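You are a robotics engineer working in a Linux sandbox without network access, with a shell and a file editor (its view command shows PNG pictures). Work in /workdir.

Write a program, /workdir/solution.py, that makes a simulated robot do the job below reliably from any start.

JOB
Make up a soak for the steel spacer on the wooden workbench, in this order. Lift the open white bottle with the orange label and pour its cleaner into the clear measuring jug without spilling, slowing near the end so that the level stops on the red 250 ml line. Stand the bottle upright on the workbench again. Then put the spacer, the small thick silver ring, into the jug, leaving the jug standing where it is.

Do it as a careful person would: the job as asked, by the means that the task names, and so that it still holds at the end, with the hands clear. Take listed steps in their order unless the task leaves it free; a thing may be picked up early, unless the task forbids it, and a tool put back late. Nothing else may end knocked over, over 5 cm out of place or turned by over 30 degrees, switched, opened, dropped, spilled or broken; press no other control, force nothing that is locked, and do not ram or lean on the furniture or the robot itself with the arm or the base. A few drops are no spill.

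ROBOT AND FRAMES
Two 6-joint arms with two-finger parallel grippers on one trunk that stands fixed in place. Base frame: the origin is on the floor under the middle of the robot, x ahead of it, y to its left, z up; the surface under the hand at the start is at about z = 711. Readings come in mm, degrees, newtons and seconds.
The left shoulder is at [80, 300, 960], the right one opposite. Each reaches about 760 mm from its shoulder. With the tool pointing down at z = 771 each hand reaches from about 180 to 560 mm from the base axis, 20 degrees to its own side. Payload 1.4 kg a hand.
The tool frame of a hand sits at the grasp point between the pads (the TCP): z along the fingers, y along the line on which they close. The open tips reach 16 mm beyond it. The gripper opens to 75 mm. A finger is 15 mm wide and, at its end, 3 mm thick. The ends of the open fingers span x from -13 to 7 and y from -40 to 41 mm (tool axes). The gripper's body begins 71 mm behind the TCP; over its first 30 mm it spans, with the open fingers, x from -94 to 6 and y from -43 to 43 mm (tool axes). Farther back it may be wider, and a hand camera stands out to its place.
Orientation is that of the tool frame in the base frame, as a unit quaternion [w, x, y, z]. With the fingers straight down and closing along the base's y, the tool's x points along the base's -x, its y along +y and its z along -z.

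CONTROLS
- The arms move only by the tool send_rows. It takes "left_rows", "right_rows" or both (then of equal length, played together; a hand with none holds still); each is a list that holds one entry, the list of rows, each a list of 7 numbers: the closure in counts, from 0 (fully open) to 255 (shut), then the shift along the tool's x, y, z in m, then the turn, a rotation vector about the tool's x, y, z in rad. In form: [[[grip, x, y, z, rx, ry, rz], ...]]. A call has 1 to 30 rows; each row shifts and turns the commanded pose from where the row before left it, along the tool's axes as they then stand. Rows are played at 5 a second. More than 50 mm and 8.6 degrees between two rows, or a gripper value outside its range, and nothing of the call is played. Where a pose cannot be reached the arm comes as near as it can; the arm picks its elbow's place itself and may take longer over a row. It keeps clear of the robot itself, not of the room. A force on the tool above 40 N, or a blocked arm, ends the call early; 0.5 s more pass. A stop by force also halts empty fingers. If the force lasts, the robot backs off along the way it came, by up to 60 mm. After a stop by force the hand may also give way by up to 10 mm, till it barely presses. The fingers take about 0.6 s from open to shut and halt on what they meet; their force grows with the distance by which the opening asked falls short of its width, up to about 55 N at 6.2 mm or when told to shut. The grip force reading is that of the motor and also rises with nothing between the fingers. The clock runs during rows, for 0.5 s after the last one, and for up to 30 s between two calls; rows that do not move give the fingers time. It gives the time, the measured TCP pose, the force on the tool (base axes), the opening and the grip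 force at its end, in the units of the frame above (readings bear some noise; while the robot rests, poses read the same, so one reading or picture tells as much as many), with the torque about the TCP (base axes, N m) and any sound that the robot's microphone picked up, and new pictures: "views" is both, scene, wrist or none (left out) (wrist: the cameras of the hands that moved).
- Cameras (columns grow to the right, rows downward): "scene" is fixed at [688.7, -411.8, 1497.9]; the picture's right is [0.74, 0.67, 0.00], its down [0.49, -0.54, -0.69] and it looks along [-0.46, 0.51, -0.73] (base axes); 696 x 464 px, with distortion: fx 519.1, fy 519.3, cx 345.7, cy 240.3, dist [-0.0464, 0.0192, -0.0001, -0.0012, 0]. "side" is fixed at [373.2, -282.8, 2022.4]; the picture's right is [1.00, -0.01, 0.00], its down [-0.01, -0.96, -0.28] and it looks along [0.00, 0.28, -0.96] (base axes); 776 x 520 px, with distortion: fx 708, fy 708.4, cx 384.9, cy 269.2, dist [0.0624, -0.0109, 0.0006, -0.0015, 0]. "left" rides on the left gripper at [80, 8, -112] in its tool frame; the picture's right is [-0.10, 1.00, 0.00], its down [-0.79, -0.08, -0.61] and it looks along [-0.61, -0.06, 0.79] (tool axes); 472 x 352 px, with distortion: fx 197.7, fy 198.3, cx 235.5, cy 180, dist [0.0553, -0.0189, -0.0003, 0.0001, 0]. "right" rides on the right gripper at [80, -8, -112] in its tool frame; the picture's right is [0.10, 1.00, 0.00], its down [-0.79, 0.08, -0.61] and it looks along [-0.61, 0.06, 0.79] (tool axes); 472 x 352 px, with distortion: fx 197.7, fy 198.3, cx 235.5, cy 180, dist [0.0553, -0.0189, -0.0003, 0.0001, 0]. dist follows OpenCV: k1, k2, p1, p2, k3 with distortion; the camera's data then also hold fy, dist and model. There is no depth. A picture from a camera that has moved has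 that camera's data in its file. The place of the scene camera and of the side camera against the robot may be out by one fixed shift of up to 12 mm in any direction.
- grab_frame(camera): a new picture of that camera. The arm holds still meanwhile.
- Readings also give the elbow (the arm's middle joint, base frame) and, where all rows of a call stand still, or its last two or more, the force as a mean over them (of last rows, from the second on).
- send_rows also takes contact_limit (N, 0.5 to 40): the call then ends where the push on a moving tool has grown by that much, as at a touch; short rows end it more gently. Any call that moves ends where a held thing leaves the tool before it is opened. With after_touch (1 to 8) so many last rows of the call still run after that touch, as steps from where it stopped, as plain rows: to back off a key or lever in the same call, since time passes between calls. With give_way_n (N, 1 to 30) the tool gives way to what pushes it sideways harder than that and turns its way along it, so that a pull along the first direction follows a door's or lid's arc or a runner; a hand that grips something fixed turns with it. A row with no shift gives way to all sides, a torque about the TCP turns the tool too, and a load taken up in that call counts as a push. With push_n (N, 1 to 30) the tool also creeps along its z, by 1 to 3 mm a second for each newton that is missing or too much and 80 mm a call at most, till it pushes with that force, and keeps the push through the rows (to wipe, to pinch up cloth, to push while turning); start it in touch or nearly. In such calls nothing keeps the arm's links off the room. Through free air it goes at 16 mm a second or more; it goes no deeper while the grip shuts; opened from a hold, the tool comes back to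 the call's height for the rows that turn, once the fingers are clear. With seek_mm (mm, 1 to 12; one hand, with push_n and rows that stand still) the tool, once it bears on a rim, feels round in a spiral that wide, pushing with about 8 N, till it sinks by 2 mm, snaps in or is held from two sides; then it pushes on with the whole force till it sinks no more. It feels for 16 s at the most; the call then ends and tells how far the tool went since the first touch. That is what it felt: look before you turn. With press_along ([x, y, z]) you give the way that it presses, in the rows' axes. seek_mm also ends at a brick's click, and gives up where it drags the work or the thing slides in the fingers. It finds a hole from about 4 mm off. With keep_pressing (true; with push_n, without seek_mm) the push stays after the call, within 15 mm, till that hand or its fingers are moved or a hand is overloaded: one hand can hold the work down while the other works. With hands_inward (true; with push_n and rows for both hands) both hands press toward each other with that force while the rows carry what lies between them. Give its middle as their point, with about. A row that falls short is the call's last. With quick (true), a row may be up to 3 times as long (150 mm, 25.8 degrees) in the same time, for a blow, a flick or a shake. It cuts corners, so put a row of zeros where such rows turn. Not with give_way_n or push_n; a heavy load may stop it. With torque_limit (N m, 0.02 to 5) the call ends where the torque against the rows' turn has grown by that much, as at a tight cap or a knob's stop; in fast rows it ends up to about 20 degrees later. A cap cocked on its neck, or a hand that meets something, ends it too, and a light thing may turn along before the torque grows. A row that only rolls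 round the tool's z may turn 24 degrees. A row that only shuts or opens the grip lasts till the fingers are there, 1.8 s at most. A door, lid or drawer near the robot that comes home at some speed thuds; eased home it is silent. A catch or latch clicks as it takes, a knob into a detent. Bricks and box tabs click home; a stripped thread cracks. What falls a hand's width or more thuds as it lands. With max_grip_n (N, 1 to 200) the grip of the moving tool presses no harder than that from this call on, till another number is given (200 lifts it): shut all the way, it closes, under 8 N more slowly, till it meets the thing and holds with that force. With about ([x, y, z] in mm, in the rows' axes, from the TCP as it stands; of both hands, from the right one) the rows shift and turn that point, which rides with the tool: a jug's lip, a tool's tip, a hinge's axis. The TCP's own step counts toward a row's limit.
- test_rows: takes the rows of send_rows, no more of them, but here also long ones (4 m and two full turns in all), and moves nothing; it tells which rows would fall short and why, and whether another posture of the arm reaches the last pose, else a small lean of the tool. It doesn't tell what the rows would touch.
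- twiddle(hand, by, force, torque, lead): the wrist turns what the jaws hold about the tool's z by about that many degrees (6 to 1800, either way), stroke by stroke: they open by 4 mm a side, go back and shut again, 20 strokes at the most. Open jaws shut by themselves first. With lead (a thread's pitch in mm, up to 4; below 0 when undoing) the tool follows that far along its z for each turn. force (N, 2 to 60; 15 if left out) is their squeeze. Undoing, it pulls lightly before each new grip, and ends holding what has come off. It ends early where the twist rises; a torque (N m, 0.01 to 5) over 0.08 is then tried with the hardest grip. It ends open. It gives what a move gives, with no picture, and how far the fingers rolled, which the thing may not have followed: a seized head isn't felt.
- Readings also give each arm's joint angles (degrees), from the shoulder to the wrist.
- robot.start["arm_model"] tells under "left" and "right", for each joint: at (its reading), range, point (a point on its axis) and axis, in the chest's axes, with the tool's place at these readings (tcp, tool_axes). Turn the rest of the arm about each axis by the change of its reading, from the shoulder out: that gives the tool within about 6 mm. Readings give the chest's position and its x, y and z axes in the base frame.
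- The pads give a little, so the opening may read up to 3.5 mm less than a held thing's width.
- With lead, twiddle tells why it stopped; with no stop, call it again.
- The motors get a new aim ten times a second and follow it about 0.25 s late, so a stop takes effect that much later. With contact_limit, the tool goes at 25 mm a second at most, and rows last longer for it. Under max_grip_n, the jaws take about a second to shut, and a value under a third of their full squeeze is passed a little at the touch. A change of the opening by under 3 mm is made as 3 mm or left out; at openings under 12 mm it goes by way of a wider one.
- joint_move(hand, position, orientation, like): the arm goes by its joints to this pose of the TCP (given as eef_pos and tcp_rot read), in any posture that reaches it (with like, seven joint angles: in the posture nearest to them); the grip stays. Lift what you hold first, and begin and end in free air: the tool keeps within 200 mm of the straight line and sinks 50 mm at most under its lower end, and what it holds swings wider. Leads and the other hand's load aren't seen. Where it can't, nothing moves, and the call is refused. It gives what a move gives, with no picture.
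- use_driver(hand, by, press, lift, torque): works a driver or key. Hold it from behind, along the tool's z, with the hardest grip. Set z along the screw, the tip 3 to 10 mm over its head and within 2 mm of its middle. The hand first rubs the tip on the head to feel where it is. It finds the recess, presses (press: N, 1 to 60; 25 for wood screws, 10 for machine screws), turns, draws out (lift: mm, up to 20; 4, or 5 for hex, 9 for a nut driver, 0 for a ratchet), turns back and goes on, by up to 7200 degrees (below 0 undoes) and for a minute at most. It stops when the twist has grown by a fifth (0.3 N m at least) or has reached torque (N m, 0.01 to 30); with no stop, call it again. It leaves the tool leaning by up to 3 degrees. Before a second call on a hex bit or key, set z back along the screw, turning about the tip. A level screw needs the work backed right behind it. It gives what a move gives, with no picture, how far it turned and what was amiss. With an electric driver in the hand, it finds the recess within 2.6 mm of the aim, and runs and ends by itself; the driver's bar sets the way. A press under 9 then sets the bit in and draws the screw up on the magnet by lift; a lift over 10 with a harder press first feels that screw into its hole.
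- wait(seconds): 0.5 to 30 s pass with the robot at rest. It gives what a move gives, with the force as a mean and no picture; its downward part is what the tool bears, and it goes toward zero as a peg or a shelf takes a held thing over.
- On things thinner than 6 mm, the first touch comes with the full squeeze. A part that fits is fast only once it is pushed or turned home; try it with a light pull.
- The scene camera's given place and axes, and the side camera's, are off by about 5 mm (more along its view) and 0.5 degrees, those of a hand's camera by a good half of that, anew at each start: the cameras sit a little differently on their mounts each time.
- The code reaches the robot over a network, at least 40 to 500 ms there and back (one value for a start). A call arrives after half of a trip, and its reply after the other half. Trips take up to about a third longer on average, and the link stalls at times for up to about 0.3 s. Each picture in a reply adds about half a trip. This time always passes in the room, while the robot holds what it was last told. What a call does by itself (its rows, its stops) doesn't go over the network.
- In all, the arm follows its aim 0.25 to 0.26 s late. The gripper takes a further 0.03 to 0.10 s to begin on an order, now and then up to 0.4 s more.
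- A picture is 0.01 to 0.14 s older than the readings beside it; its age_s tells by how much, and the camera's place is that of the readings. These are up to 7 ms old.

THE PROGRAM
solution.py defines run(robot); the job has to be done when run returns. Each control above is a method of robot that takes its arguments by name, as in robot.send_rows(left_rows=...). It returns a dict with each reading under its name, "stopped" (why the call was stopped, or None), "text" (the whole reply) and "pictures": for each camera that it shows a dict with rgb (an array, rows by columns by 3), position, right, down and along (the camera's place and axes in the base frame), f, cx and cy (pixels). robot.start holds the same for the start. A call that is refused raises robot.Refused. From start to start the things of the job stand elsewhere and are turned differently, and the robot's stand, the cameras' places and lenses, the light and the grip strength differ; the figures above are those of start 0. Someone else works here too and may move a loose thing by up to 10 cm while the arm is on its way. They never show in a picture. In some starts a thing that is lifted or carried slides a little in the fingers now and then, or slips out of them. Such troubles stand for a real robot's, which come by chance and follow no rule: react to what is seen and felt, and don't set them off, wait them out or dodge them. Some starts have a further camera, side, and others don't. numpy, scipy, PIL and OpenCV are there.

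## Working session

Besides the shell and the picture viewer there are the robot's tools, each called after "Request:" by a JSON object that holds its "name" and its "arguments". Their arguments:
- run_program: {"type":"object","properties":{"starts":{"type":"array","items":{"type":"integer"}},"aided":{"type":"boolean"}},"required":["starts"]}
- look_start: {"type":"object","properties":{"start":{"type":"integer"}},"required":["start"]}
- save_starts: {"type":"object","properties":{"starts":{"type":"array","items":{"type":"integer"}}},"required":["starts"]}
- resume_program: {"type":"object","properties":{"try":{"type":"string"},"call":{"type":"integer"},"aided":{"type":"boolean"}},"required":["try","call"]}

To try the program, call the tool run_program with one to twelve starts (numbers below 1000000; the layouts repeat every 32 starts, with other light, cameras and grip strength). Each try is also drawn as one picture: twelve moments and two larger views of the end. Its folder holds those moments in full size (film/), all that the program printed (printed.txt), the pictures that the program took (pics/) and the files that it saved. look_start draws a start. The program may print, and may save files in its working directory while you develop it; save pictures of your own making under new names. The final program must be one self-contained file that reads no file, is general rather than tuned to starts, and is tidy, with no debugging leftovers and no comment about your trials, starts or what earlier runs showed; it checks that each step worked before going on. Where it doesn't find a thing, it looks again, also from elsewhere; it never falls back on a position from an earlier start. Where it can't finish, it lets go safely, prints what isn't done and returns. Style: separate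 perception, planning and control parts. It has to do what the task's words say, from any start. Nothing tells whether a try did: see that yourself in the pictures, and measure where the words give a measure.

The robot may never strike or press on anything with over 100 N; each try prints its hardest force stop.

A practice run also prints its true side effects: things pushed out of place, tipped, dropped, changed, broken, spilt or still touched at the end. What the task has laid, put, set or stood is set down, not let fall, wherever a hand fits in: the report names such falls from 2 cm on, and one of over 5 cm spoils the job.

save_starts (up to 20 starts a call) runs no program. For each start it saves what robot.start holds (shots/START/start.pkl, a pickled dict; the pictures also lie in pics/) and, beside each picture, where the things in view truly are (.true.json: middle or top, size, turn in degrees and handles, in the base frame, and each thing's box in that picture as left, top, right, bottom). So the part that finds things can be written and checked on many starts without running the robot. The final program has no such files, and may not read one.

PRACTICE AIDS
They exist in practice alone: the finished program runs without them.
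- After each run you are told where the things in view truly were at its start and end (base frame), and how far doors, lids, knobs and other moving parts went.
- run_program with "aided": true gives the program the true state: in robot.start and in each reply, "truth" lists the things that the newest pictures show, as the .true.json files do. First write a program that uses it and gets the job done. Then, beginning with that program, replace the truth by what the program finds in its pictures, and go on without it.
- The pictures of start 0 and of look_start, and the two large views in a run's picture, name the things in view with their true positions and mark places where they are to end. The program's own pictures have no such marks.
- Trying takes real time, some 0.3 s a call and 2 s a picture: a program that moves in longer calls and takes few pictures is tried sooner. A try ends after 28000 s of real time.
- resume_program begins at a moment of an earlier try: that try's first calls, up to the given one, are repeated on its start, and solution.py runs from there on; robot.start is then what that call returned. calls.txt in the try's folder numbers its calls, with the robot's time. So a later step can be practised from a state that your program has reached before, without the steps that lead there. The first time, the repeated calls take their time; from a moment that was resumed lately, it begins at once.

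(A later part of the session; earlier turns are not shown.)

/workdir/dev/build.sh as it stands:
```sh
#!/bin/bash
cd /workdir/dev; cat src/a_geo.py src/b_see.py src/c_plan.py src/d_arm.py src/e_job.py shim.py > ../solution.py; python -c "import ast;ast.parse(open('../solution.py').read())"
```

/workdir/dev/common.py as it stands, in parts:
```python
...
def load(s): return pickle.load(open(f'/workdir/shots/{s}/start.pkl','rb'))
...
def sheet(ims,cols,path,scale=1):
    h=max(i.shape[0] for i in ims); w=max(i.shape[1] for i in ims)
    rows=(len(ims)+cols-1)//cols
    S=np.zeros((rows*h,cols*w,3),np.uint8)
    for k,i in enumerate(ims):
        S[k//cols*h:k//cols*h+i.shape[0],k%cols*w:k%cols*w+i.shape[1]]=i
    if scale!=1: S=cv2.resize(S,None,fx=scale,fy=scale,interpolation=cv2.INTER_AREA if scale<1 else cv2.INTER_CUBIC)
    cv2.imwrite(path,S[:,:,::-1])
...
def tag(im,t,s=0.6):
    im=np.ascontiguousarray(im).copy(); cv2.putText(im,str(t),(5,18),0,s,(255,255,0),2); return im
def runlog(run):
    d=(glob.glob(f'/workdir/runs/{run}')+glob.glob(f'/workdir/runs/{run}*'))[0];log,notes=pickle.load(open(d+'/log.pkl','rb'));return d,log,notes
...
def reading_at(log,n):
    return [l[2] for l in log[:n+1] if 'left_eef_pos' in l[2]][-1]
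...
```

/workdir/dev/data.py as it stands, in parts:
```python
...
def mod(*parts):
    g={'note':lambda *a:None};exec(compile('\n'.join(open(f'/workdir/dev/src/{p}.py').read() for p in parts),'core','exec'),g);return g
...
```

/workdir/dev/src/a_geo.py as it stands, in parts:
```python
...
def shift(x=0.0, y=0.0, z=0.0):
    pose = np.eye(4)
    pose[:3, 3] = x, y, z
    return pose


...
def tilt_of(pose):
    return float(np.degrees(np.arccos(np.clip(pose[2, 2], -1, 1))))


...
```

```bash
cd /workdir/runs/034_start203; head -130 calls.txt | cut -c1-170; ls pics | sort -n | head -110 | grep png | tr '\n' ' '
```

```text
1 3.6 s send_rows
2 6.8 s send_rows
3 7.1 s grab_frame
4 7.7 s grab_frame
5 8.5 s grab_frame
6 9.0 s grab_frame
7 17.0 s send_rows
8 17.4 s grab_frame
9 17.9 s grab_frame
10 18.5 s grab_frame
11 22.9 s send_rows
12 24.0 s send_rows
13 24.3 s grab_frame
14 24.8 s grab_frame
15 25.4 s grab_frame
16 28.6 s send_rows
17 29.6 s send_rows
18 30.6 s send_rows
19 30.9 s grab_frame
20 31.5 s grab_frame
21 35.6 s send_rows
22 37.6 s send_rows
23 38.6 s send_rows
24 40.4 s send_rows
25 42.5 s send_rows
26 44.5 s send_rows
27 44.8 s grab_frame
28 45.3 s grab_frame
29 54.8 s send_rows
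30 55.2 s grab_frame
31 55.7 s grab_frame
32 56.3 s grab_frame
33 60.8 s send_rows
34 61.8 s send_rows
35 62.8 s send_rows
36 63.2 s grab_frame
37 63.8 s grab_frame
38 64.4 s grab_frame
39 67.4 s send_rows
40 68.5 s send_rows
41 68.8 s grab_frame
42 69.4 s grab_frame
43 70.0 s grab_frame
44 73.2 s send_rows
45 73.5 s grab_frame
46 74.1 s grab_frame
47 74.6 s grab_frame
48 78.0 s send_rows
49 79.0 s send_rows
50 80.1 s send_rows
51 80.4 s grab_frame
52 81.1 s grab_frame
53 83.1 s send_rows
54 83.4 s grab_frame
55 83.9 s grab_frame
56 88.6 s send_rows
57 89.0 s grab_frame
58 89.5 s grab_frame
59 91.6 s send_rows
60 91.9 s grab_frame
61 92.4 s grab_frame
62 93.2 s grab_frame
63 94.5 s send_rows
64 95.5 s send_rows
65 95.9 s grab_frame
66 96.4 s grab_frame
67 96.9 s grab_frame
68 97.5 s grab_frame
69 98.1 s grab_frame
70 98.6 s grab_frame
71 101.7 s send_rows
72 104.2 s send_rows
73 105.6 s send_rows
74 111.3 s send_rows
75 112.5 s send_rows
76 112.8 s grab_frame
77 113.3 s grab_frame
78 121.7 s send_rows
79 123.6 s send_rows
80 125.6 s send_rows
81 128.5 s send_rows
82 133.5 s send_rows
83 133.9 s grab_frame
84 134.6 s grab_frame
85 140.6 s grab_frame
86 141.1 s grab_frame
87 152.8 s send_rows
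88 153.2 s grab_frame
89 155.8 s send_rows
90 158.2 s send_rows
91 158.6 s grab_frame
92 161.2 s send_rows
93 170.7 s send_rows
94 171.1 s grab_frame
95 173.3 s send_rows
96 175.4 s send_rows
97 175.7 s grab_frame
98 178.0 s send_rows
99 186.5 s send_rows
100 187.0 s grab_frame
101 189.2 s send_rows
102 191.3 s send_rows
103 191.7 s grab_frame
104 193.9 s send_rows
105 197.2 s grab_frame
106 197.7 s grab_frame
107 204.6 s grab_frame
108 205.1 s grab_frame
109 218.4 s send_rows
110 218.8 s grab_frame
111 221.4 s send_rows
112 223.9 s send_rows
113 224.3 s grab_frame
114 226.9 s send_rows
115 235.4 s send_rows
116 235.8 s grab_frame
117 238.2 s send_rows
118 240.3 s send_rows
119 240.6 s grab_frame
120 242.8 s send_rows
121 250.9 s send_rows
122 251.2 s grab_frame
123 253.5 s send_rows
124 255.5 s send_rows
125 255.9 s grab_frame
126 258.1 s send_rows
127 260.9 s grab_frame
128 261.4 s grab_frame
129 266.9 s grab_frame
130 267.4 s grab_frame
000_left.png 000_right.png 000_scene.png 000_side.png 004_left.png 005_right.png 006_side.png 007_scene.png 010_side.png 011_scene.png 012_right.png 016_side.png 017_scene.png 018_right.png 023_side.png 024_scene.png 033_side.png 034_scene.png 037_side.png 038_scene.png 039_right.png 044_side.png 045_scene.png 046_right.png 049_side.png 051_scene.png 052_right.png 054_side.png 055_scene.png 056_right.png 061_side.png 062_scene.png 064_side.png 065_scene.png 067_side.png 069_scene.png 071_side.png 072_scene.png 073_left.png 076_side.png 077_scene.png 078_left.png 079_left.png 080_side.png 081_scene.png 089_side.png 090_scene.png 098_side.png 099_scene.png 100_right.png 101_left.png 104_right.png 107_left.png 112_right.png 115_left.png 
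```

View /workdir/runs/034_start203/film.png

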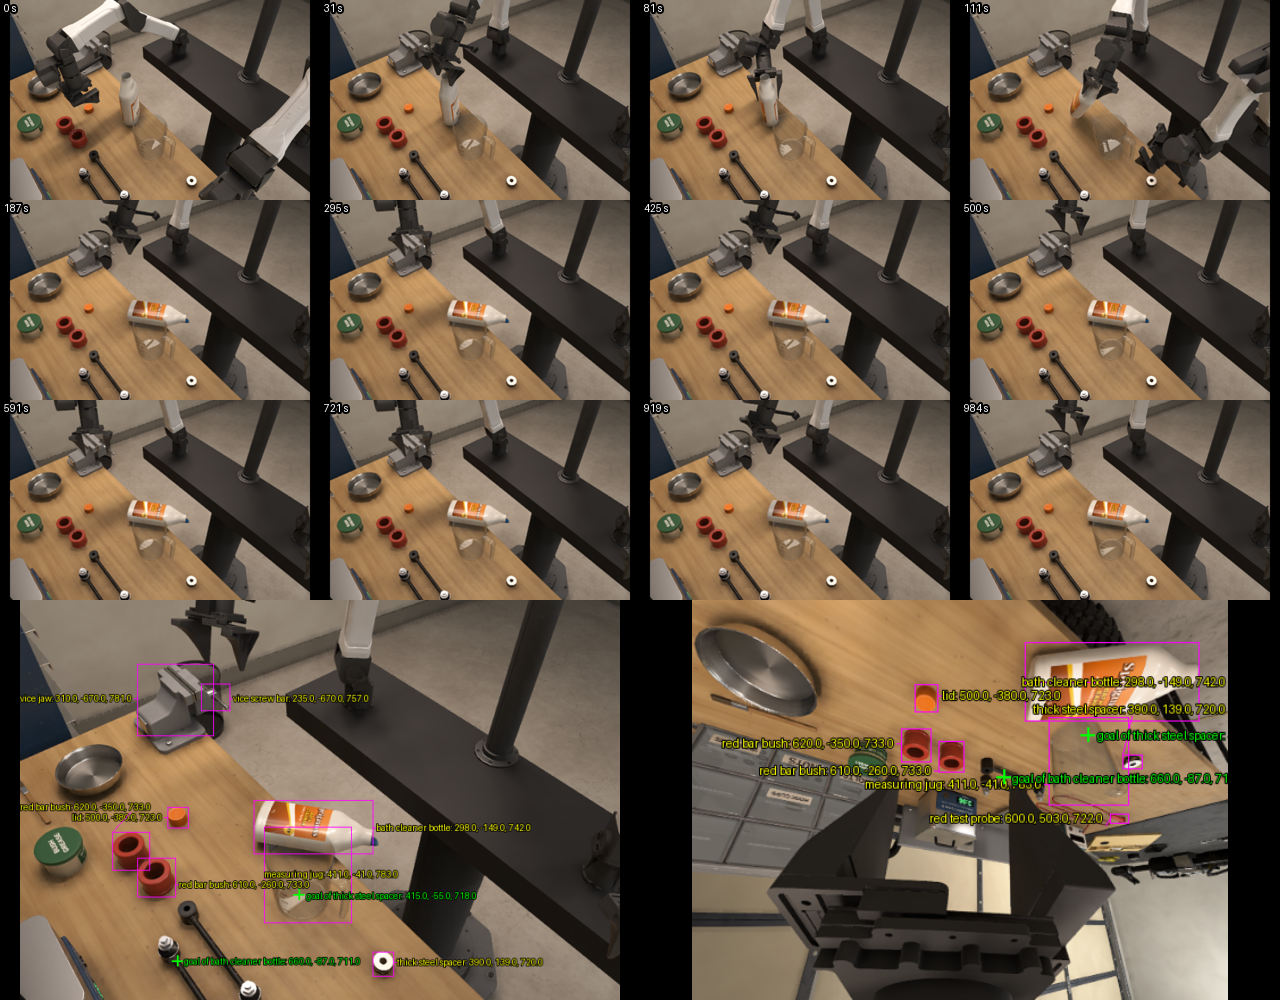

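```bash
cd /workdir/dev; python - <<'E'
from common import *
d='/workdir/runs/034_start203/pics/'
R=lambda n:cv2.imread(d+n+'.png')[:,:,::-1]
ims=[]
for n,c in(('080_side',None),('081_scene',None),('089_side',None),('090_scene',None),('052_right',None),('056_right',None)):
    ims.append(tag(R(n),n))
sheet(ims,2,'/workdir/v/a.png')
E
bash build.sh; cat >> ../solution.py <<'E'
def _run(robot):
    r=robot.start
    print({k:r[k] for k in r if k.startswith('right_') and 'joint' not in k}); print(r.get('text','')[-600:])
    for c in ('right','scene','side'):
        r=robot.grab_frame(camera=c)
        print([t for t in r['truth'] if 'bottle' in t['name']])
E
```

```text
(no output)
```

View /workdir/v/a.png

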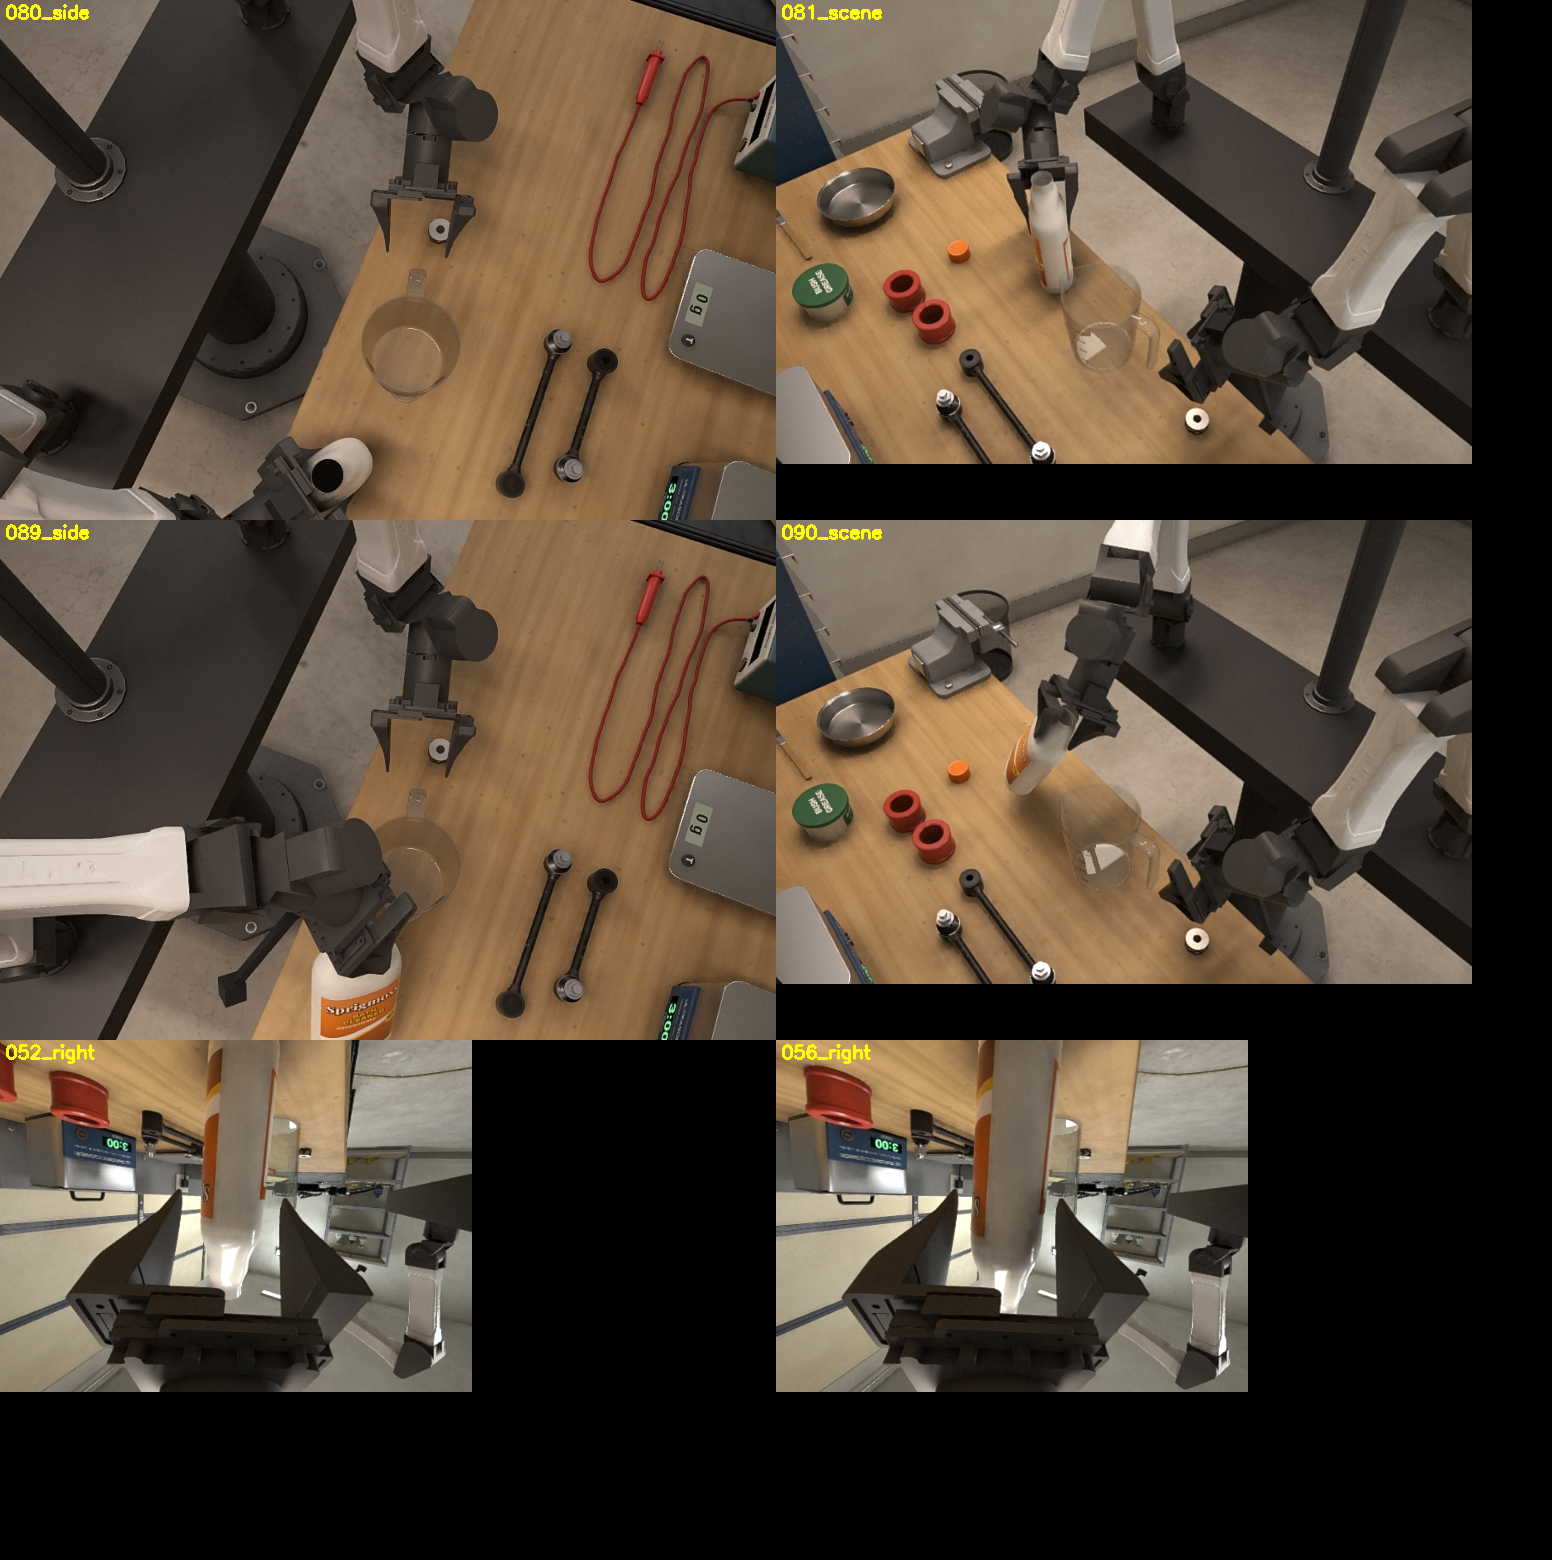

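Request:
{"name": "resume_program", "arguments": {"try": "034_start203", "call": 75, "aided": true}}

```text
start 203: the program ran to its end; ended at 114 s after 3 calls; force stops 0; side effects: cleaner is still touched; picture: runs/035_start203/film.png
truly, at the start (base frame, mm): bath cleaner bottle middle [380.0, -233.0, 835.0], turned 38.0 degrees; measuring jug middle [411.0, -41.0, 783.0], turned 106.0 degrees; wooden workbench top [660.0, -87.0, 711.0], turned -90.0 degrees; thick steel spacer middle [390.0, 139.0, 720.0], turned -16.0 degrees; lid middle [500.0, -380.0, 723.0], turned -90.0 degrees; red bar bush middle [610.0, -260.0, 733.0], turned -90.0 degrees; red bar bush middle [620.0, -350.0, 733.0], turned -90.0 degrees; short end link nut middle [665.0, -110.0, 759.0], turned 90.0 degrees; grease tub lid middle [730.0, -430.0, 760.0], turned -90.0 degrees; grease tub middle [730.0, -430.0, 736.0], turned -90.0 degrees; long end link middle [600.0, -56.0, 742.0], turned -90.0 degrees; two-core probe lead middle [668.0, 343.0, 714.0]; red test probe middle [600.0, 503.0, 722.0], turned 90.0 degrees; short end link middle [665.0, -34.0, 742.0], turned 90.0 degrees; parts bath run key middle [789.0, -178.0, 741.0], slid to -0.0 (shut 0.0, open 2.0); long end link nut middle [600.0, 45.0, 759.0], turned -90.0 degrees
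truly, at the end (base frame, mm): bath cleaner bottle middle [408.0, -207.0, 878.0], turned 40.0 degrees; measuring jug middle [411.0, -41.0, 783.0], turned 106.0 degrees; wooden workbench top [660.0, -87.0, 711.0], turned -90.0 degrees; thick steel spacer middle [390.0, 139.0, 720.0], turned -16.0 degrees; long end link nut middle [600.0, 45.0, 759.0], turned -90.0 degrees; long end link middle [600.0, -56.0, 742.0], turned -90.0 degrees; red bar bush middle [610.0, -260.0, 733.0], turned -90.0 degrees; lid middle [500.0, -380.0, 723.0], turned -90.0 degrees; short end link nut middle [665.0, -110.0, 759.0], turned 90.0 degrees; short end link middle [665.0, -34.0, 742.0], turned 90.0 degrees; red bar bush middle [620.0, -350.0, 733.0], turned -90.0 degrees; parts scale tare button middle [764.0, 115.0, 730.0], slid to -0.0 (shut 0.0, open 2.0); two-core probe lead middle [668.0, 343.0, 714.0]; parts bath run key middle [789.0, -178.0, 741.0], slid to -0.0 (shut 0.0, open 2.0); grease tub lid middle [730.0, -430.0, 760.0], turned -90.0 degrees
truly, parts that move: parts bath run key slides from 0 (shut) to 2 (open) mm: -0 at the start, -0 to -0 on the way, -0 at the end; vice jaw slides from 0 (shut) to 80 (open) mm: 0 at the start, 0 to 0 on the way, 0 at the end; vice screw bar turns from 0 (shut) to 200 (open) degrees: 0 at the start, 0 to 0 on the way, 0 at the end; test supply power key slides from 0 (shut) to 2 (open) mm: -0 at the start, -0 to -0 on the way, -0 at the end; parts scale tare button slides from 0 (shut) to 2 (open) mm: -0 at the start, -0 to -0 on the way, -0 at the end
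{'right_eef_pos': [403.9, -165.8, 932.7], 'right_tcp_rot': [0.335, -0.44, 0.825, -0.118], 'right_contact_force': [1.6, 0.0, -5.7], 'right_torque': [0.48, 0.16, 0.1], 'right_grip_width': 52.5, 'right_grasp_force': 51.5, 'right_elbow': [71.0, -294.1, 1224.0]}
dth: 75.1
left_grasp_force: 0.1
left_joint angles: [18.8, 24.6, 0.0, 143.2, -36.7, 42.4, -32.6]
left_elbow: [183.0, 258.0, 1200.0]
right_eef_pos: [403.9, -165.8, 932.7]
right_tcp_rot: [0.335, -0.44, 0.825, -0.118]
right_contact_force: [1.6, 0.0, -5.7]
right_torque: [0.48, 0.16, 0.1]
right_grip_width: 52.5
right_grasp_force: 51.5
right_joint angles: [31.3, -1.7, 0.0, 126.3, 16.1, 104.8, -30.2]
right_elbow: [71.0, -294.1, 1224.0]
right joints allow a turn about the tool's z of: [160.0, -80.0]
chest position: [0.2, 0.0, 960.1]
chest axes: [[1.0, 0.0, -0.0001], [0.0, 1.0, 0.0], [0.0001, 0.0, 1.0]]
[{'name': 'bath cleaner bottle', 'centre': [408.0, -207.0, 878.0], 'size': [100.0, 62.0, 248.0], 'yaw': 40.0, 'tilt': 32, 'foot_top_z': [745.0, 1010.0]}]
[{'name': 'bath cleaner bottle', 'centre': [408.0, -207.0, 878.0], 'size': [100.0, 62.0, 248.0], 'yaw': 40.0, 'tilt': 32, 'foot_top_z': [745.0, 1010.0]}]
[{'name': 'bath cleaner bottle', 'centre': [408.0, -207.0, 878.0], 'size': [100.0, 62.0, 248.0], 'yaw': 40.0, 'tilt': 32, 'foot_top_z': [745.0, 1010.0]}]
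```

Request:
{"name": "resume_program", "arguments": {"try": "034_start203", "call": 71, "aided": true}}

```text
start 203: the program ran to its end; ended at 103 s after 3 calls; force stops 0; side effects: cleaner is still touched; picture: runs/036_start203/film.png
truly, at the start (base frame, mm): bath cleaner bottle middle [380.0, -233.0, 835.0], turned 38.0 degrees; measuring jug middle [411.0, -41.0, 783.0], turned 106.0 degrees; wooden workbench top [660.0, -87.0, 711.0], turned -90.0 degrees; thick steel spacer middle [390.0, 139.0, 720.0], turned -16.0 degrees; lid middle [500.0, -380.0, 723.0], turned -90.0 degrees; red bar bush middle [610.0, -260.0, 733.0], turned -90.0 degrees; red bar bush middle [620.0, -350.0, 733.0], turned -90.0 degrees; short end link nut middle [665.0, -110.0, 759.0], turned 90.0 degrees; grease tub lid middle [730.0, -430.0, 760.0], turned -90.0 degrees; grease tub middle [730.0, -430.0, 736.0], turned -90.0 degrees; long end link middle [600.0, -56.0, 742.0], turned -90.0 degrees; two-core probe lead middle [668.0, 343.0, 714.0]; red test probe middle [600.0, 503.0, 722.0], turned 90.0 degrees; short end link middle [665.0, -34.0, 742.0], turned 90.0 degrees; parts bath run key middle [789.0, -178.0, 741.0], slid to -0.0 (shut 0.0, open 2.0); long end link nut middle [600.0, 45.0, 759.0], turned -90.0 degrees
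truly, at the end (base frame, mm): bath cleaner bottle middle [384.0, -231.0, 842.0], turned 57.0 degrees; measuring jug middle [411.0, -41.0, 783.0], turned 106.0 degrees; wooden workbench top [660.0, -87.0, 711.0], turned -90.0 degrees; thick steel spacer middle [390.0, 139.0, 720.0], turned -16.0 degrees; lid middle [500.0, -380.0, 723.0], turned -90.0 degrees; long end link nut middle [600.0, 45.0, 759.0], turned -90.0 degrees; red bar bush middle [610.0, -260.0, 733.0], turned -90.0 degrees; long end link middle [600.0, -56.0, 742.0], turned -90.0 degrees; red bar bush middle [620.0, -350.0, 733.0], turned -90.0 degrees; short end link nut middle [665.0, -110.0, 759.0], turned 90.0 degrees; short end link middle [665.0, -34.0, 742.0], turned 90.0 degrees; parts scale tare button middle [764.0, 115.0, 730.0], slid to -0.0 (shut 0.0, open 2.0); two-core probe lead middle [668.0, 343.0, 714.0]; grease tub lid middle [730.0, -430.0, 760.0], turned -90.0 degrees; grease tub middle [730.0, -430.0, 736.0], turned -90.0 degrees; parts bath run key middle [789.0, -178.0, 741.0], slid to -0.0 (shut 0.0, open 2.0)
truly, parts that move: parts bath run key slides from 0 (shut) to 2 (open) mm: -0 at the start, -0 to -0 on the way, -0 at the end; vice jaw slides from 0 (shut) to 80 (open) mm: 0 at the start, 0 to 0 on the way, 0 at the end; vice screw bar turns from 0 (shut) to 200 (open) degrees: 0 at the start, 0 to 0 on the way, 0 at the end; test supply power key slides from 0 (shut) to 2 (open) mm: -0 at the start, -0 to -0 on the way, -0 at the end; parts scale tare button slides from 0 (shut) to 2 (open) mm: -0 at the start, -0 to -0 on the way, -0 at the end
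{'right_eef_pos': [376.4, -238.9, 848.1], 'right_tcp_rot': [0.439, -0.415, 0.759, 0.243], 'right_contact_force': [-3.9, 1.7, -7.3], 'right_torque': [0.02, -0.11, 0.02], 'right_grip_width': 59.4, 'right_grasp_force': 57.8, 'right_elbow': [109.0, -308.1, 1222.0]}
h: 75.1
left_grasp_force: 0.1
left_joint angles: [18.8, 24.6, 0.0, 143.2, -36.7, 42.4, -32.6]
left_elbow: [183.0, 258.0, 1200.0]
right_eef_pos: [376.4, -238.9, 848.1]
right_tcp_rot: [0.439, -0.415, 0.759, 0.243]
right_contact_force: [-3.9, 1.7, -7.3]
right_torque: [0.02, -0.11, 0.02]
right_grip_width: 59.4
right_grasp_force: 57.8
right_joint angles: [-9.5, 6.5, 0.0, 146.9, -7.4, 36.9, -49.5]
right_elbow: [109.0, -308.1, 1222.0]
right joints allow a turn about the tool's z of: [180.0, -70.0]
chest position: [0.2, 0.0, 960.1]
chest axes: [[1.0, 0.0, -0.0001], [0.0, 1.0, 0.0], [0.0001, 0.0, 1.0]]
[{'name': 'bath cleaner bottle', 'centre': [384.0, -230.0, 842.0], 'size': [100.0, 62.0, 248.0], 'yaw': 57.0, 'tilt': 2, 'foot_top_z': [716.0, 967.0]}]
[{'name': 'bath cleaner bottle', 'centre': [384.0, -230.0, 842.0], 'size': [100.0, 62.0, 248.0], 'yaw': 57.0, 'tilt': 2, 'foot_top_z': [716.0, 967.0]}]
[{'name': 'bath cleaner bottle', 'centre': [384.0, -231.0, 842.0], 'size': [100.0, 62.0, 248.0], 'yaw': 57.0, 'tilt': 2, 'foot_top_z': [716.0, 967.0]}]
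```

Request:
{"name": "resume_program", "arguments": {"try": "034_start203", "call": 73, "aided": true}}

```text
start 203: the program ran to its end; ended at 107 s after 3 calls; force stops 0; side effects: cleaner is still touched; picture: runs/037_start203/film.png
truly, at the start (base frame, mm): bath cleaner bottle middle [380.0, -233.0, 835.0], turned 38.0 degrees; measuring jug middle [411.0, -41.0, 783.0], turned 106.0 degrees; wooden workbench top [660.0, -87.0, 711.0], turned -90.0 degrees; thick steel spacer middle [390.0, 139.0, 720.0], turned -16.0 degrees; lid middle [500.0, -380.0, 723.0], turned -90.0 degrees; red bar bush middle [610.0, -260.0, 733.0], turned -90.0 degrees; red bar bush middle [620.0, -350.0, 733.0], turned -90.0 degrees; short end link nut middle [665.0, -110.0, 759.0], turned 90.0 degrees; grease tub lid middle [730.0, -430.0, 760.0], turned -90.0 degrees; grease tub middle [730.0, -430.0, 736.0], turned -90.0 degrees; long end link middle [600.0, -56.0, 742.0], turned -90.0 degrees; two-core probe lead middle [668.0, 343.0, 714.0]; red test probe middle [600.0, 503.0, 722.0], turned 90.0 degrees; short end link middle [665.0, -34.0, 742.0], turned 90.0 degrees; parts bath run key middle [789.0, -178.0, 741.0], slid to -0.0 (shut 0.0, open 2.0); long end link nut middle [600.0, 45.0, 759.0], turned -90.0 degrees
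truly, at the end (base frame, mm): bath cleaner bottle middle [368.0, -242.0, 869.0], turned 55.0 degrees; measuring jug middle [411.0, -41.0, 783.0], turned 106.0 degrees; wooden workbench top [660.0, -87.0, 711.0], turned -90.0 degrees; thick steel spacer middle [390.0, 139.0, 720.0], turned -16.0 degrees; long end link nut middle [600.0, 45.0, 759.0], turned -90.0 degrees; long end link middle [600.0, -56.0, 742.0], turned -90.0 degrees; lid middle [500.0, -380.0, 723.0], turned -90.0 degrees; red bar bush middle [610.0, -260.0, 733.0], turned -90.0 degrees; short end link middle [665.0, -34.0, 742.0], turned 90.0 degrees; red bar bush middle [620.0, -350.0, 733.0], turned -90.0 degrees; short end link nut middle [665.0, -110.0, 759.0], turned 90.0 degrees; parts scale tare button middle [764.0, 115.0, 730.0], slid to -0.0 (shut 0.0, open 2.0); two-core probe lead middle [668.0, 343.0, 714.0]; grease tub lid middle [730.0, -430.0, 760.0], turned -90.0 degrees; grease tub middle [730.0, -430.0, 736.0], turned -90.0 degrees
truly, parts that move: parts bath run key slides from 0 (shut) to 2 (open) mm: -0 at the start, -0 to -0 on the way, -0 at the end; parts scale tare button slides from 0 (shut) to 2 (open) mm: -0 at the start, -0 to -0 on the way, -0 at the end
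{'right_eef_pos': [372.4, -239.2, 931.8], 'right_tcp_rot': [0.437, -0.414, 0.761, 0.241], 'right_contact_force': [1.9, -0.6, -6.0], 'right_torque': [0.07, -0.16, 0.04], 'right_grip_width': 53.1, 'right_grasp_force': 53.9, 'right_elbow': [41.0, -297.1, 1221.0]}
h: 75.1
left_grasp_force: 0.1
left_joint angles: [18.8, 24.6, 0.0, 143.2, -36.7, 42.4, -32.6]
left_elbow: [183.0, 258.0, 1200.0]
right_eef_pos: [372.4, -239.2, 931.8]
right_tcp_rot: [0.437, -0.414, 0.761, 0.241]
right_contact_force: [1.9, -0.6, -6.0]
right_torque: [0.07, -0.16, 0.04]
right_grip_width: 53.1
right_grasp_force: 53.9
right_joint angles: [-9.6, -8.5, 0.0, 137.2, 17.4, 37.1, -49.5]
right_elbow: [41.0, -297.1, 1221.0]
right joints allow a turn about the tool's z of: [180.0, -70.0]
chest position: [0.2, 0.0, 960.1]
chest axes: [[1.0, 0.0, -0.0001], [0.0, 1.0, 0.0], [0.0001, 0.0, 1.0]]
[{'name': 'bath cleaner bottle', 'centre': [368.0, -242.0, 869.0], 'size': [100.0, 62.0, 248.0], 'yaw': 55.0, 'tilt': 4, 'foot_top_z': [742.0, 996.0]}]
[{'name': 'bath cleaner bottle', 'centre': [368.0, -242.0, 869.0], 'size': [100.0, 62.0, 248.0], 'yaw': 55.0, 'tilt': 4, 'foot_top_z': [742.0, 996.0]}]
[{'name': 'bath cleaner bottle', 'centre': [368.0, -242.0, 869.0], 'size': [100.0, 62.0, 248.0], 'yaw': 55.0, 'tilt': 4, 'foot_top_z': [742.0, 996.0]}]
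```

```bash
cd /workdir/dev; cat > t81.py <<'E'
from data import *;G=mod('a_geo','b_see','c_plan');globals().update(G)
import os
allr=[];sl=[]
for d in sorted(glob.glob('/workdir/runs/0[123]*')):
    if not os.path.exists(d+'/log.pkl') or int(d.split('/')[-1][:3])<15: continue
    log,notes=pickle.load(open(d+'/log.pkl','rb'))
    for n in notes:
        if n[1]=='body':
            w0=n[2];ws=[]
            for i in range(n[0],len(log)):
                name,kw,r=log[i]
                if name=='send_rows' and 'right_rows' in kw:
                    if kw['right_rows'][0][0][0]!=255: break
                    ws.append(r['right_grip_width'])
                    if r.get('stopped') and 'left the tool' in r['stopped']:
                        print(d.split('/')[-1],i,r['stopped'][:40],'w0',w0,[(round(reading_at(log,k)['right_eef_pos'][2]),reading_at(log,k)['right_grip_width']) for k in range(i-1,i+4)])
            allr.append((w0,min(ws)-w0,max(ws)-w0,d.split('/')[-1]))
        if n[1]=='held' and len(n)>4 and int(d.split('/')[-1][:3]) in(29,31,32,33): sl.append(((inv(n[4])@n[2]@shift(z=128))[2,3]-128,n[3],tilt_of(n[2]),d.split('/')[-1]))
a=np.array([x[:3] for x in allr]);print(len(a),np.percentile(a,[0,5,50,95,100],axis=0))
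print([ (x[3],round(x[1],1),round(x[2],1)) for x in allr if x[1]<-1 or x[2]>1])
s=np.array([x[:3] for x in sl]);print('slide as seen',len(s),np.percentile(s[:,:2],[0,5,50,95,100],axis=0).round(2).tolist())
print('upright',np.percentile(s[s[:,2]<10][:,:2],[0,5,50,95,100],axis=0).round(2).tolist())
E
OMP_NUM_THREADS=1 python t81.py
```

```text
019_start30 73 stopped in row 5 (right hand): the held  w0 59.0 [(845, 59.0), (905, 46.6), (905, 46.4), (905, 62.4), (939, 62.4)]
021_start30 70 stopped in row 6 (right hand): the held  w0 59.0 [(847, 59.0), (927, 35.4), (927, 35.4), (927, 51.3), (959, 51.3)]
021_start30 116 stopped in row 6 (right hand): the held  w0 58.8 [(844, 58.8), (913, 43.7), (913, 43.4), (913, 59.3), (946, 59.3)]
032_start122 67 stopped in row 5 (right hand): the held  w0 59.7 [(843, 59.7), (904, 44.5), (904, 44.5), (903, 44.5), (890, 60.5)]
88 [[ 58.2 -23.6   0. ]
 [ 58.8  -4.7   0. ]
 [ 59.3  -0.1   0. ]
 [ 59.7   0.    0.2]
 [ 59.9   0.    0.8]]
[('019_start30', -12.6, 0.0), ('021_start30', -23.6, 0.0), ('021_start30', -15.4, 0.0), ('023_start114', -4.6, 0.0), ('023_start116', -4.7, 0.0), ('032_start122', -15.2, 0.0)]
slide as seen 118 [[-15.11, 0.37], [-10.43, 0.41], [-1.21, 0.52], [8.63, 0.61], [12.67, 0.68]]
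upright [[-8.96, 0.37], [-5.02, 0.38], [-1.64, 0.51], [1.9, 0.6], [3.53, 0.63]]
```

```bash
cd /workdir/dev; cat > t82.py <<'E'
from data import *;G=mod('a_geo','b_see','c_plan');globals().update(G)
import os
for run in('023_start114','023_start116'):
    d,log,notes=runlog(run);last=None;print(run,[(n[0],n[1]) for n in notes if n[1] in('body','trouble','volume','weight')][:8])
    for i,(name,kw,r) in enumerate(log):
        if name=='send_rows' and 'right_rows' in kw and kw['right_rows'][0][0][0]==255:
            if last is None or abs(r['right_grip_width']-last)>.7: print('  ',i,r['right_eef_pos'],r['right_grip_width'],r['right_grasp_force'])
            last=r['right_grip_width']
    print('   held',[(n[0],round(n[3],2),round(tilt_of(n[2])),(inv(n[4])@n[2]@shift(z=128))[:3,3].round().tolist()) for n in notes if n[1]=='held'][:8])
print('spacer slips')
sp=[]
for d in sorted(glob.glob('/workdir/runs/0[123]*')):
    if not os.path.exists(d+'/log.pkl') or int(d.split('/')[-1][:3])<15: continue
    log,notes=pickle.load(open(d+'/log.pkl','rb'));sp+=[n[2] for n in notes if n[1]=='spacer']
    for i,(name,kw,r) in enumerate(log):
        if name=='send_rows' and 'left_rows' in kw and r.get('stopped'): print(d.split('/')[-1],i,r['stopped'][11:50],[(round(reading_at(log,k)['left_eef_pos'][2]),reading_at(log,k)['left_grip_width']) for k in range(i-1,i+3)])
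print(sorted(sp))
d,log,notes=runlog('032_start122');print([(n[0],reading_at(log,n[0])['right_eef_pos']) for n in notes if n[1]=='find'])
E
OMP_NUM_THREADS=1 python t82.py
```

```text
023_start114 [(43, 'body'), (57, 'weight'), (161, 'volume')]
   18 [487.5, -232.5, 934.2] 38.1 22.1
   43 [492.0, -232.9, 834.8] 59.2 56.9
   56 [488.8, -230.4, 911.7] 57.0 55.8
   held [(60, 0.37, 32, [14.0, -5.0, 130.0]), (62, 0.39, 39, [9.0, -10.0, 125.0]), (65, 0.41, 41, [-7.0, 4.0, 127.0]), (83, 0.57, 58, [-20.0, 3.0, 111.0]), (85, 0.58, 61, [0.0, 2.0, 124.0]), (109, 0.46, 81, [-11.0, 7.0, 112.0]), (111, 0.49, 81, [4.0, 4.0, 127.0]), (165, 0.37, 14, [6.0, 6.0, 129.0])]
023_start116 [(41, 'body'), (56, 'weight'), (146, 'trouble'), (164, 'weight'), (256, 'trouble'), (288, 'trouble'), (313, 'trouble'), (338, 'trouble')]
   17 [441.4, -302.4, 940.1] 36.3 21.2
   18 [445.4, -300.4, 940.0] 33.8 27.0
   41 [435.4, -309.2, 871.5] 58.2 53.0
   258 [487.5, -231.1, 1047.2] 54.5 44.4
   259 [433.8, -322.3, 1039.5] 53.5 50.2
   539 [234.2, 207.2, 966.1] 0.0 20.7
   held [(59, 0.17, 41, [-18.0, 5.0, 126.0]), (76, 0.16, 62, [4.0, 3.0, 137.0]), (100, 0.11, 80, [15.0, -8.0, 141.0]), (130, 0.1, 98, [6.0, -3.0, 134.0]), (167, 0.16, 42, [-10.0, 1.0, 124.0]), (184, 0.13, 61, [23.0, -3.0, 143.0]), (208, 0.13, 80, [-4.0, 6.0, 141.0]), (240, 0.1, 100, [12.0, -10.0, 131.0])]
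spacer slips
018_start23 244 row 11 (left hand): the held thing left [(769, 33.0), (925, 0.0), (925, 0.0), (925, 16.1)]
019_start21 223 row 5 (left hand): the held thing left  [(728, 33.0), (772, 0.0), (772, 0.0), (772, 16.0)]
019_start21 249 row 4 (left hand): the held thing left  [(770, 33.0), (847, 0.0), (847, 0.0), (847, 16.0)]
019_start30 272 row 6 (left hand): the held thing left  [(763, 33.0), (880, 0.0), (880, 0.0), (880, 16.0)]
019_start30 461 row 5 (left hand): the held thing left  [(740, 33.2), (849, 0.0), (848, 0.0), (844, 16.0)]
019_start31 235 row 1 (left hand): the held thing left  [(768, 34.2), (776, 0.0), (776, 0.0), (776, 16.0)]
020_start48 79 row 3 (left hand): the held thing left  [(733, 17.7), (759, 0.0), (759, 0.0), (759, 0.0)]
020_start60 26 row 4 (left hand): the held thing left  [(726, 33.2), (762, 0.0), (762, 0.0), (762, 0.0)]
022_start107 229 row 5 (left hand): the held thing left  [(729, 33.1), (774, 0.0), (774, 0.0), (774, 16.1)]
029_start122 195 row 5 (left hand): the held thing left  [(732, 32.8), (771, 0.0), (771, 0.0), (771, 0.0)]
[32.6, 32.8, 32.8, 32.8, 32.8, 32.8, 32.9, 32.9, 32.9, 32.9, 32.9, 32.9, 32.9, 32.9, 33.0, 33.0, 33.0, 33.0, 33.0, 33.0, 33.0, 33.0, 33.0, 33.0, 33.0, 33.0, 33.0, 33.0, 33.0, 33.0, 33.0, 33.0, 33.0, 33.0, 33.0, 33.0, 33.0, 33.0, 33.0, 33.0, 33.1, 33.1, 33.1, 33.1, 33.1, 33.1, 33.1, 33.1, 33.1, 33.1, 33.1, 33.1, 33.1, 33.1, 33.1, 33.1, 33.1, 33.1, 33.1, 33.1, 33.1, 33.1, 33.1, 33.1, 33.1, 33.2, 33.2, 33.2, 33.2, 33.2, 33.2, 33.2, 33.2, 33.2, 33.2, 33.2, 33.2, 33.3, 33.3, 33.3, 33.3, 33.3, 33.5, 33.6]
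[(6, [312.0, -420.5, 1021.1]), (6, [312.0, -420.5, 1021.1]), (13, [307.2, -419.0, 1018.4]), (13, [307.2, -419.0, 1018.4]), (39, [377.2, -253.2, 836.4]), (49, [377.4, -253.1, 836.3]), (75, [299.2, -417.9, 1006.8]), (75, [299.2, -417.9, 1006.8]), (105, [364.8, -257.8, 835.3]), (238, [299.2, -418.3, 1008.9]), (240, [299.2, -418.3, 1008.9]), (240, [299.2, -418.3, 1008.9]), (247, [299.5, -418.3, 1009.3]), (247, [299.5, -418.3, 1009.3])]
```

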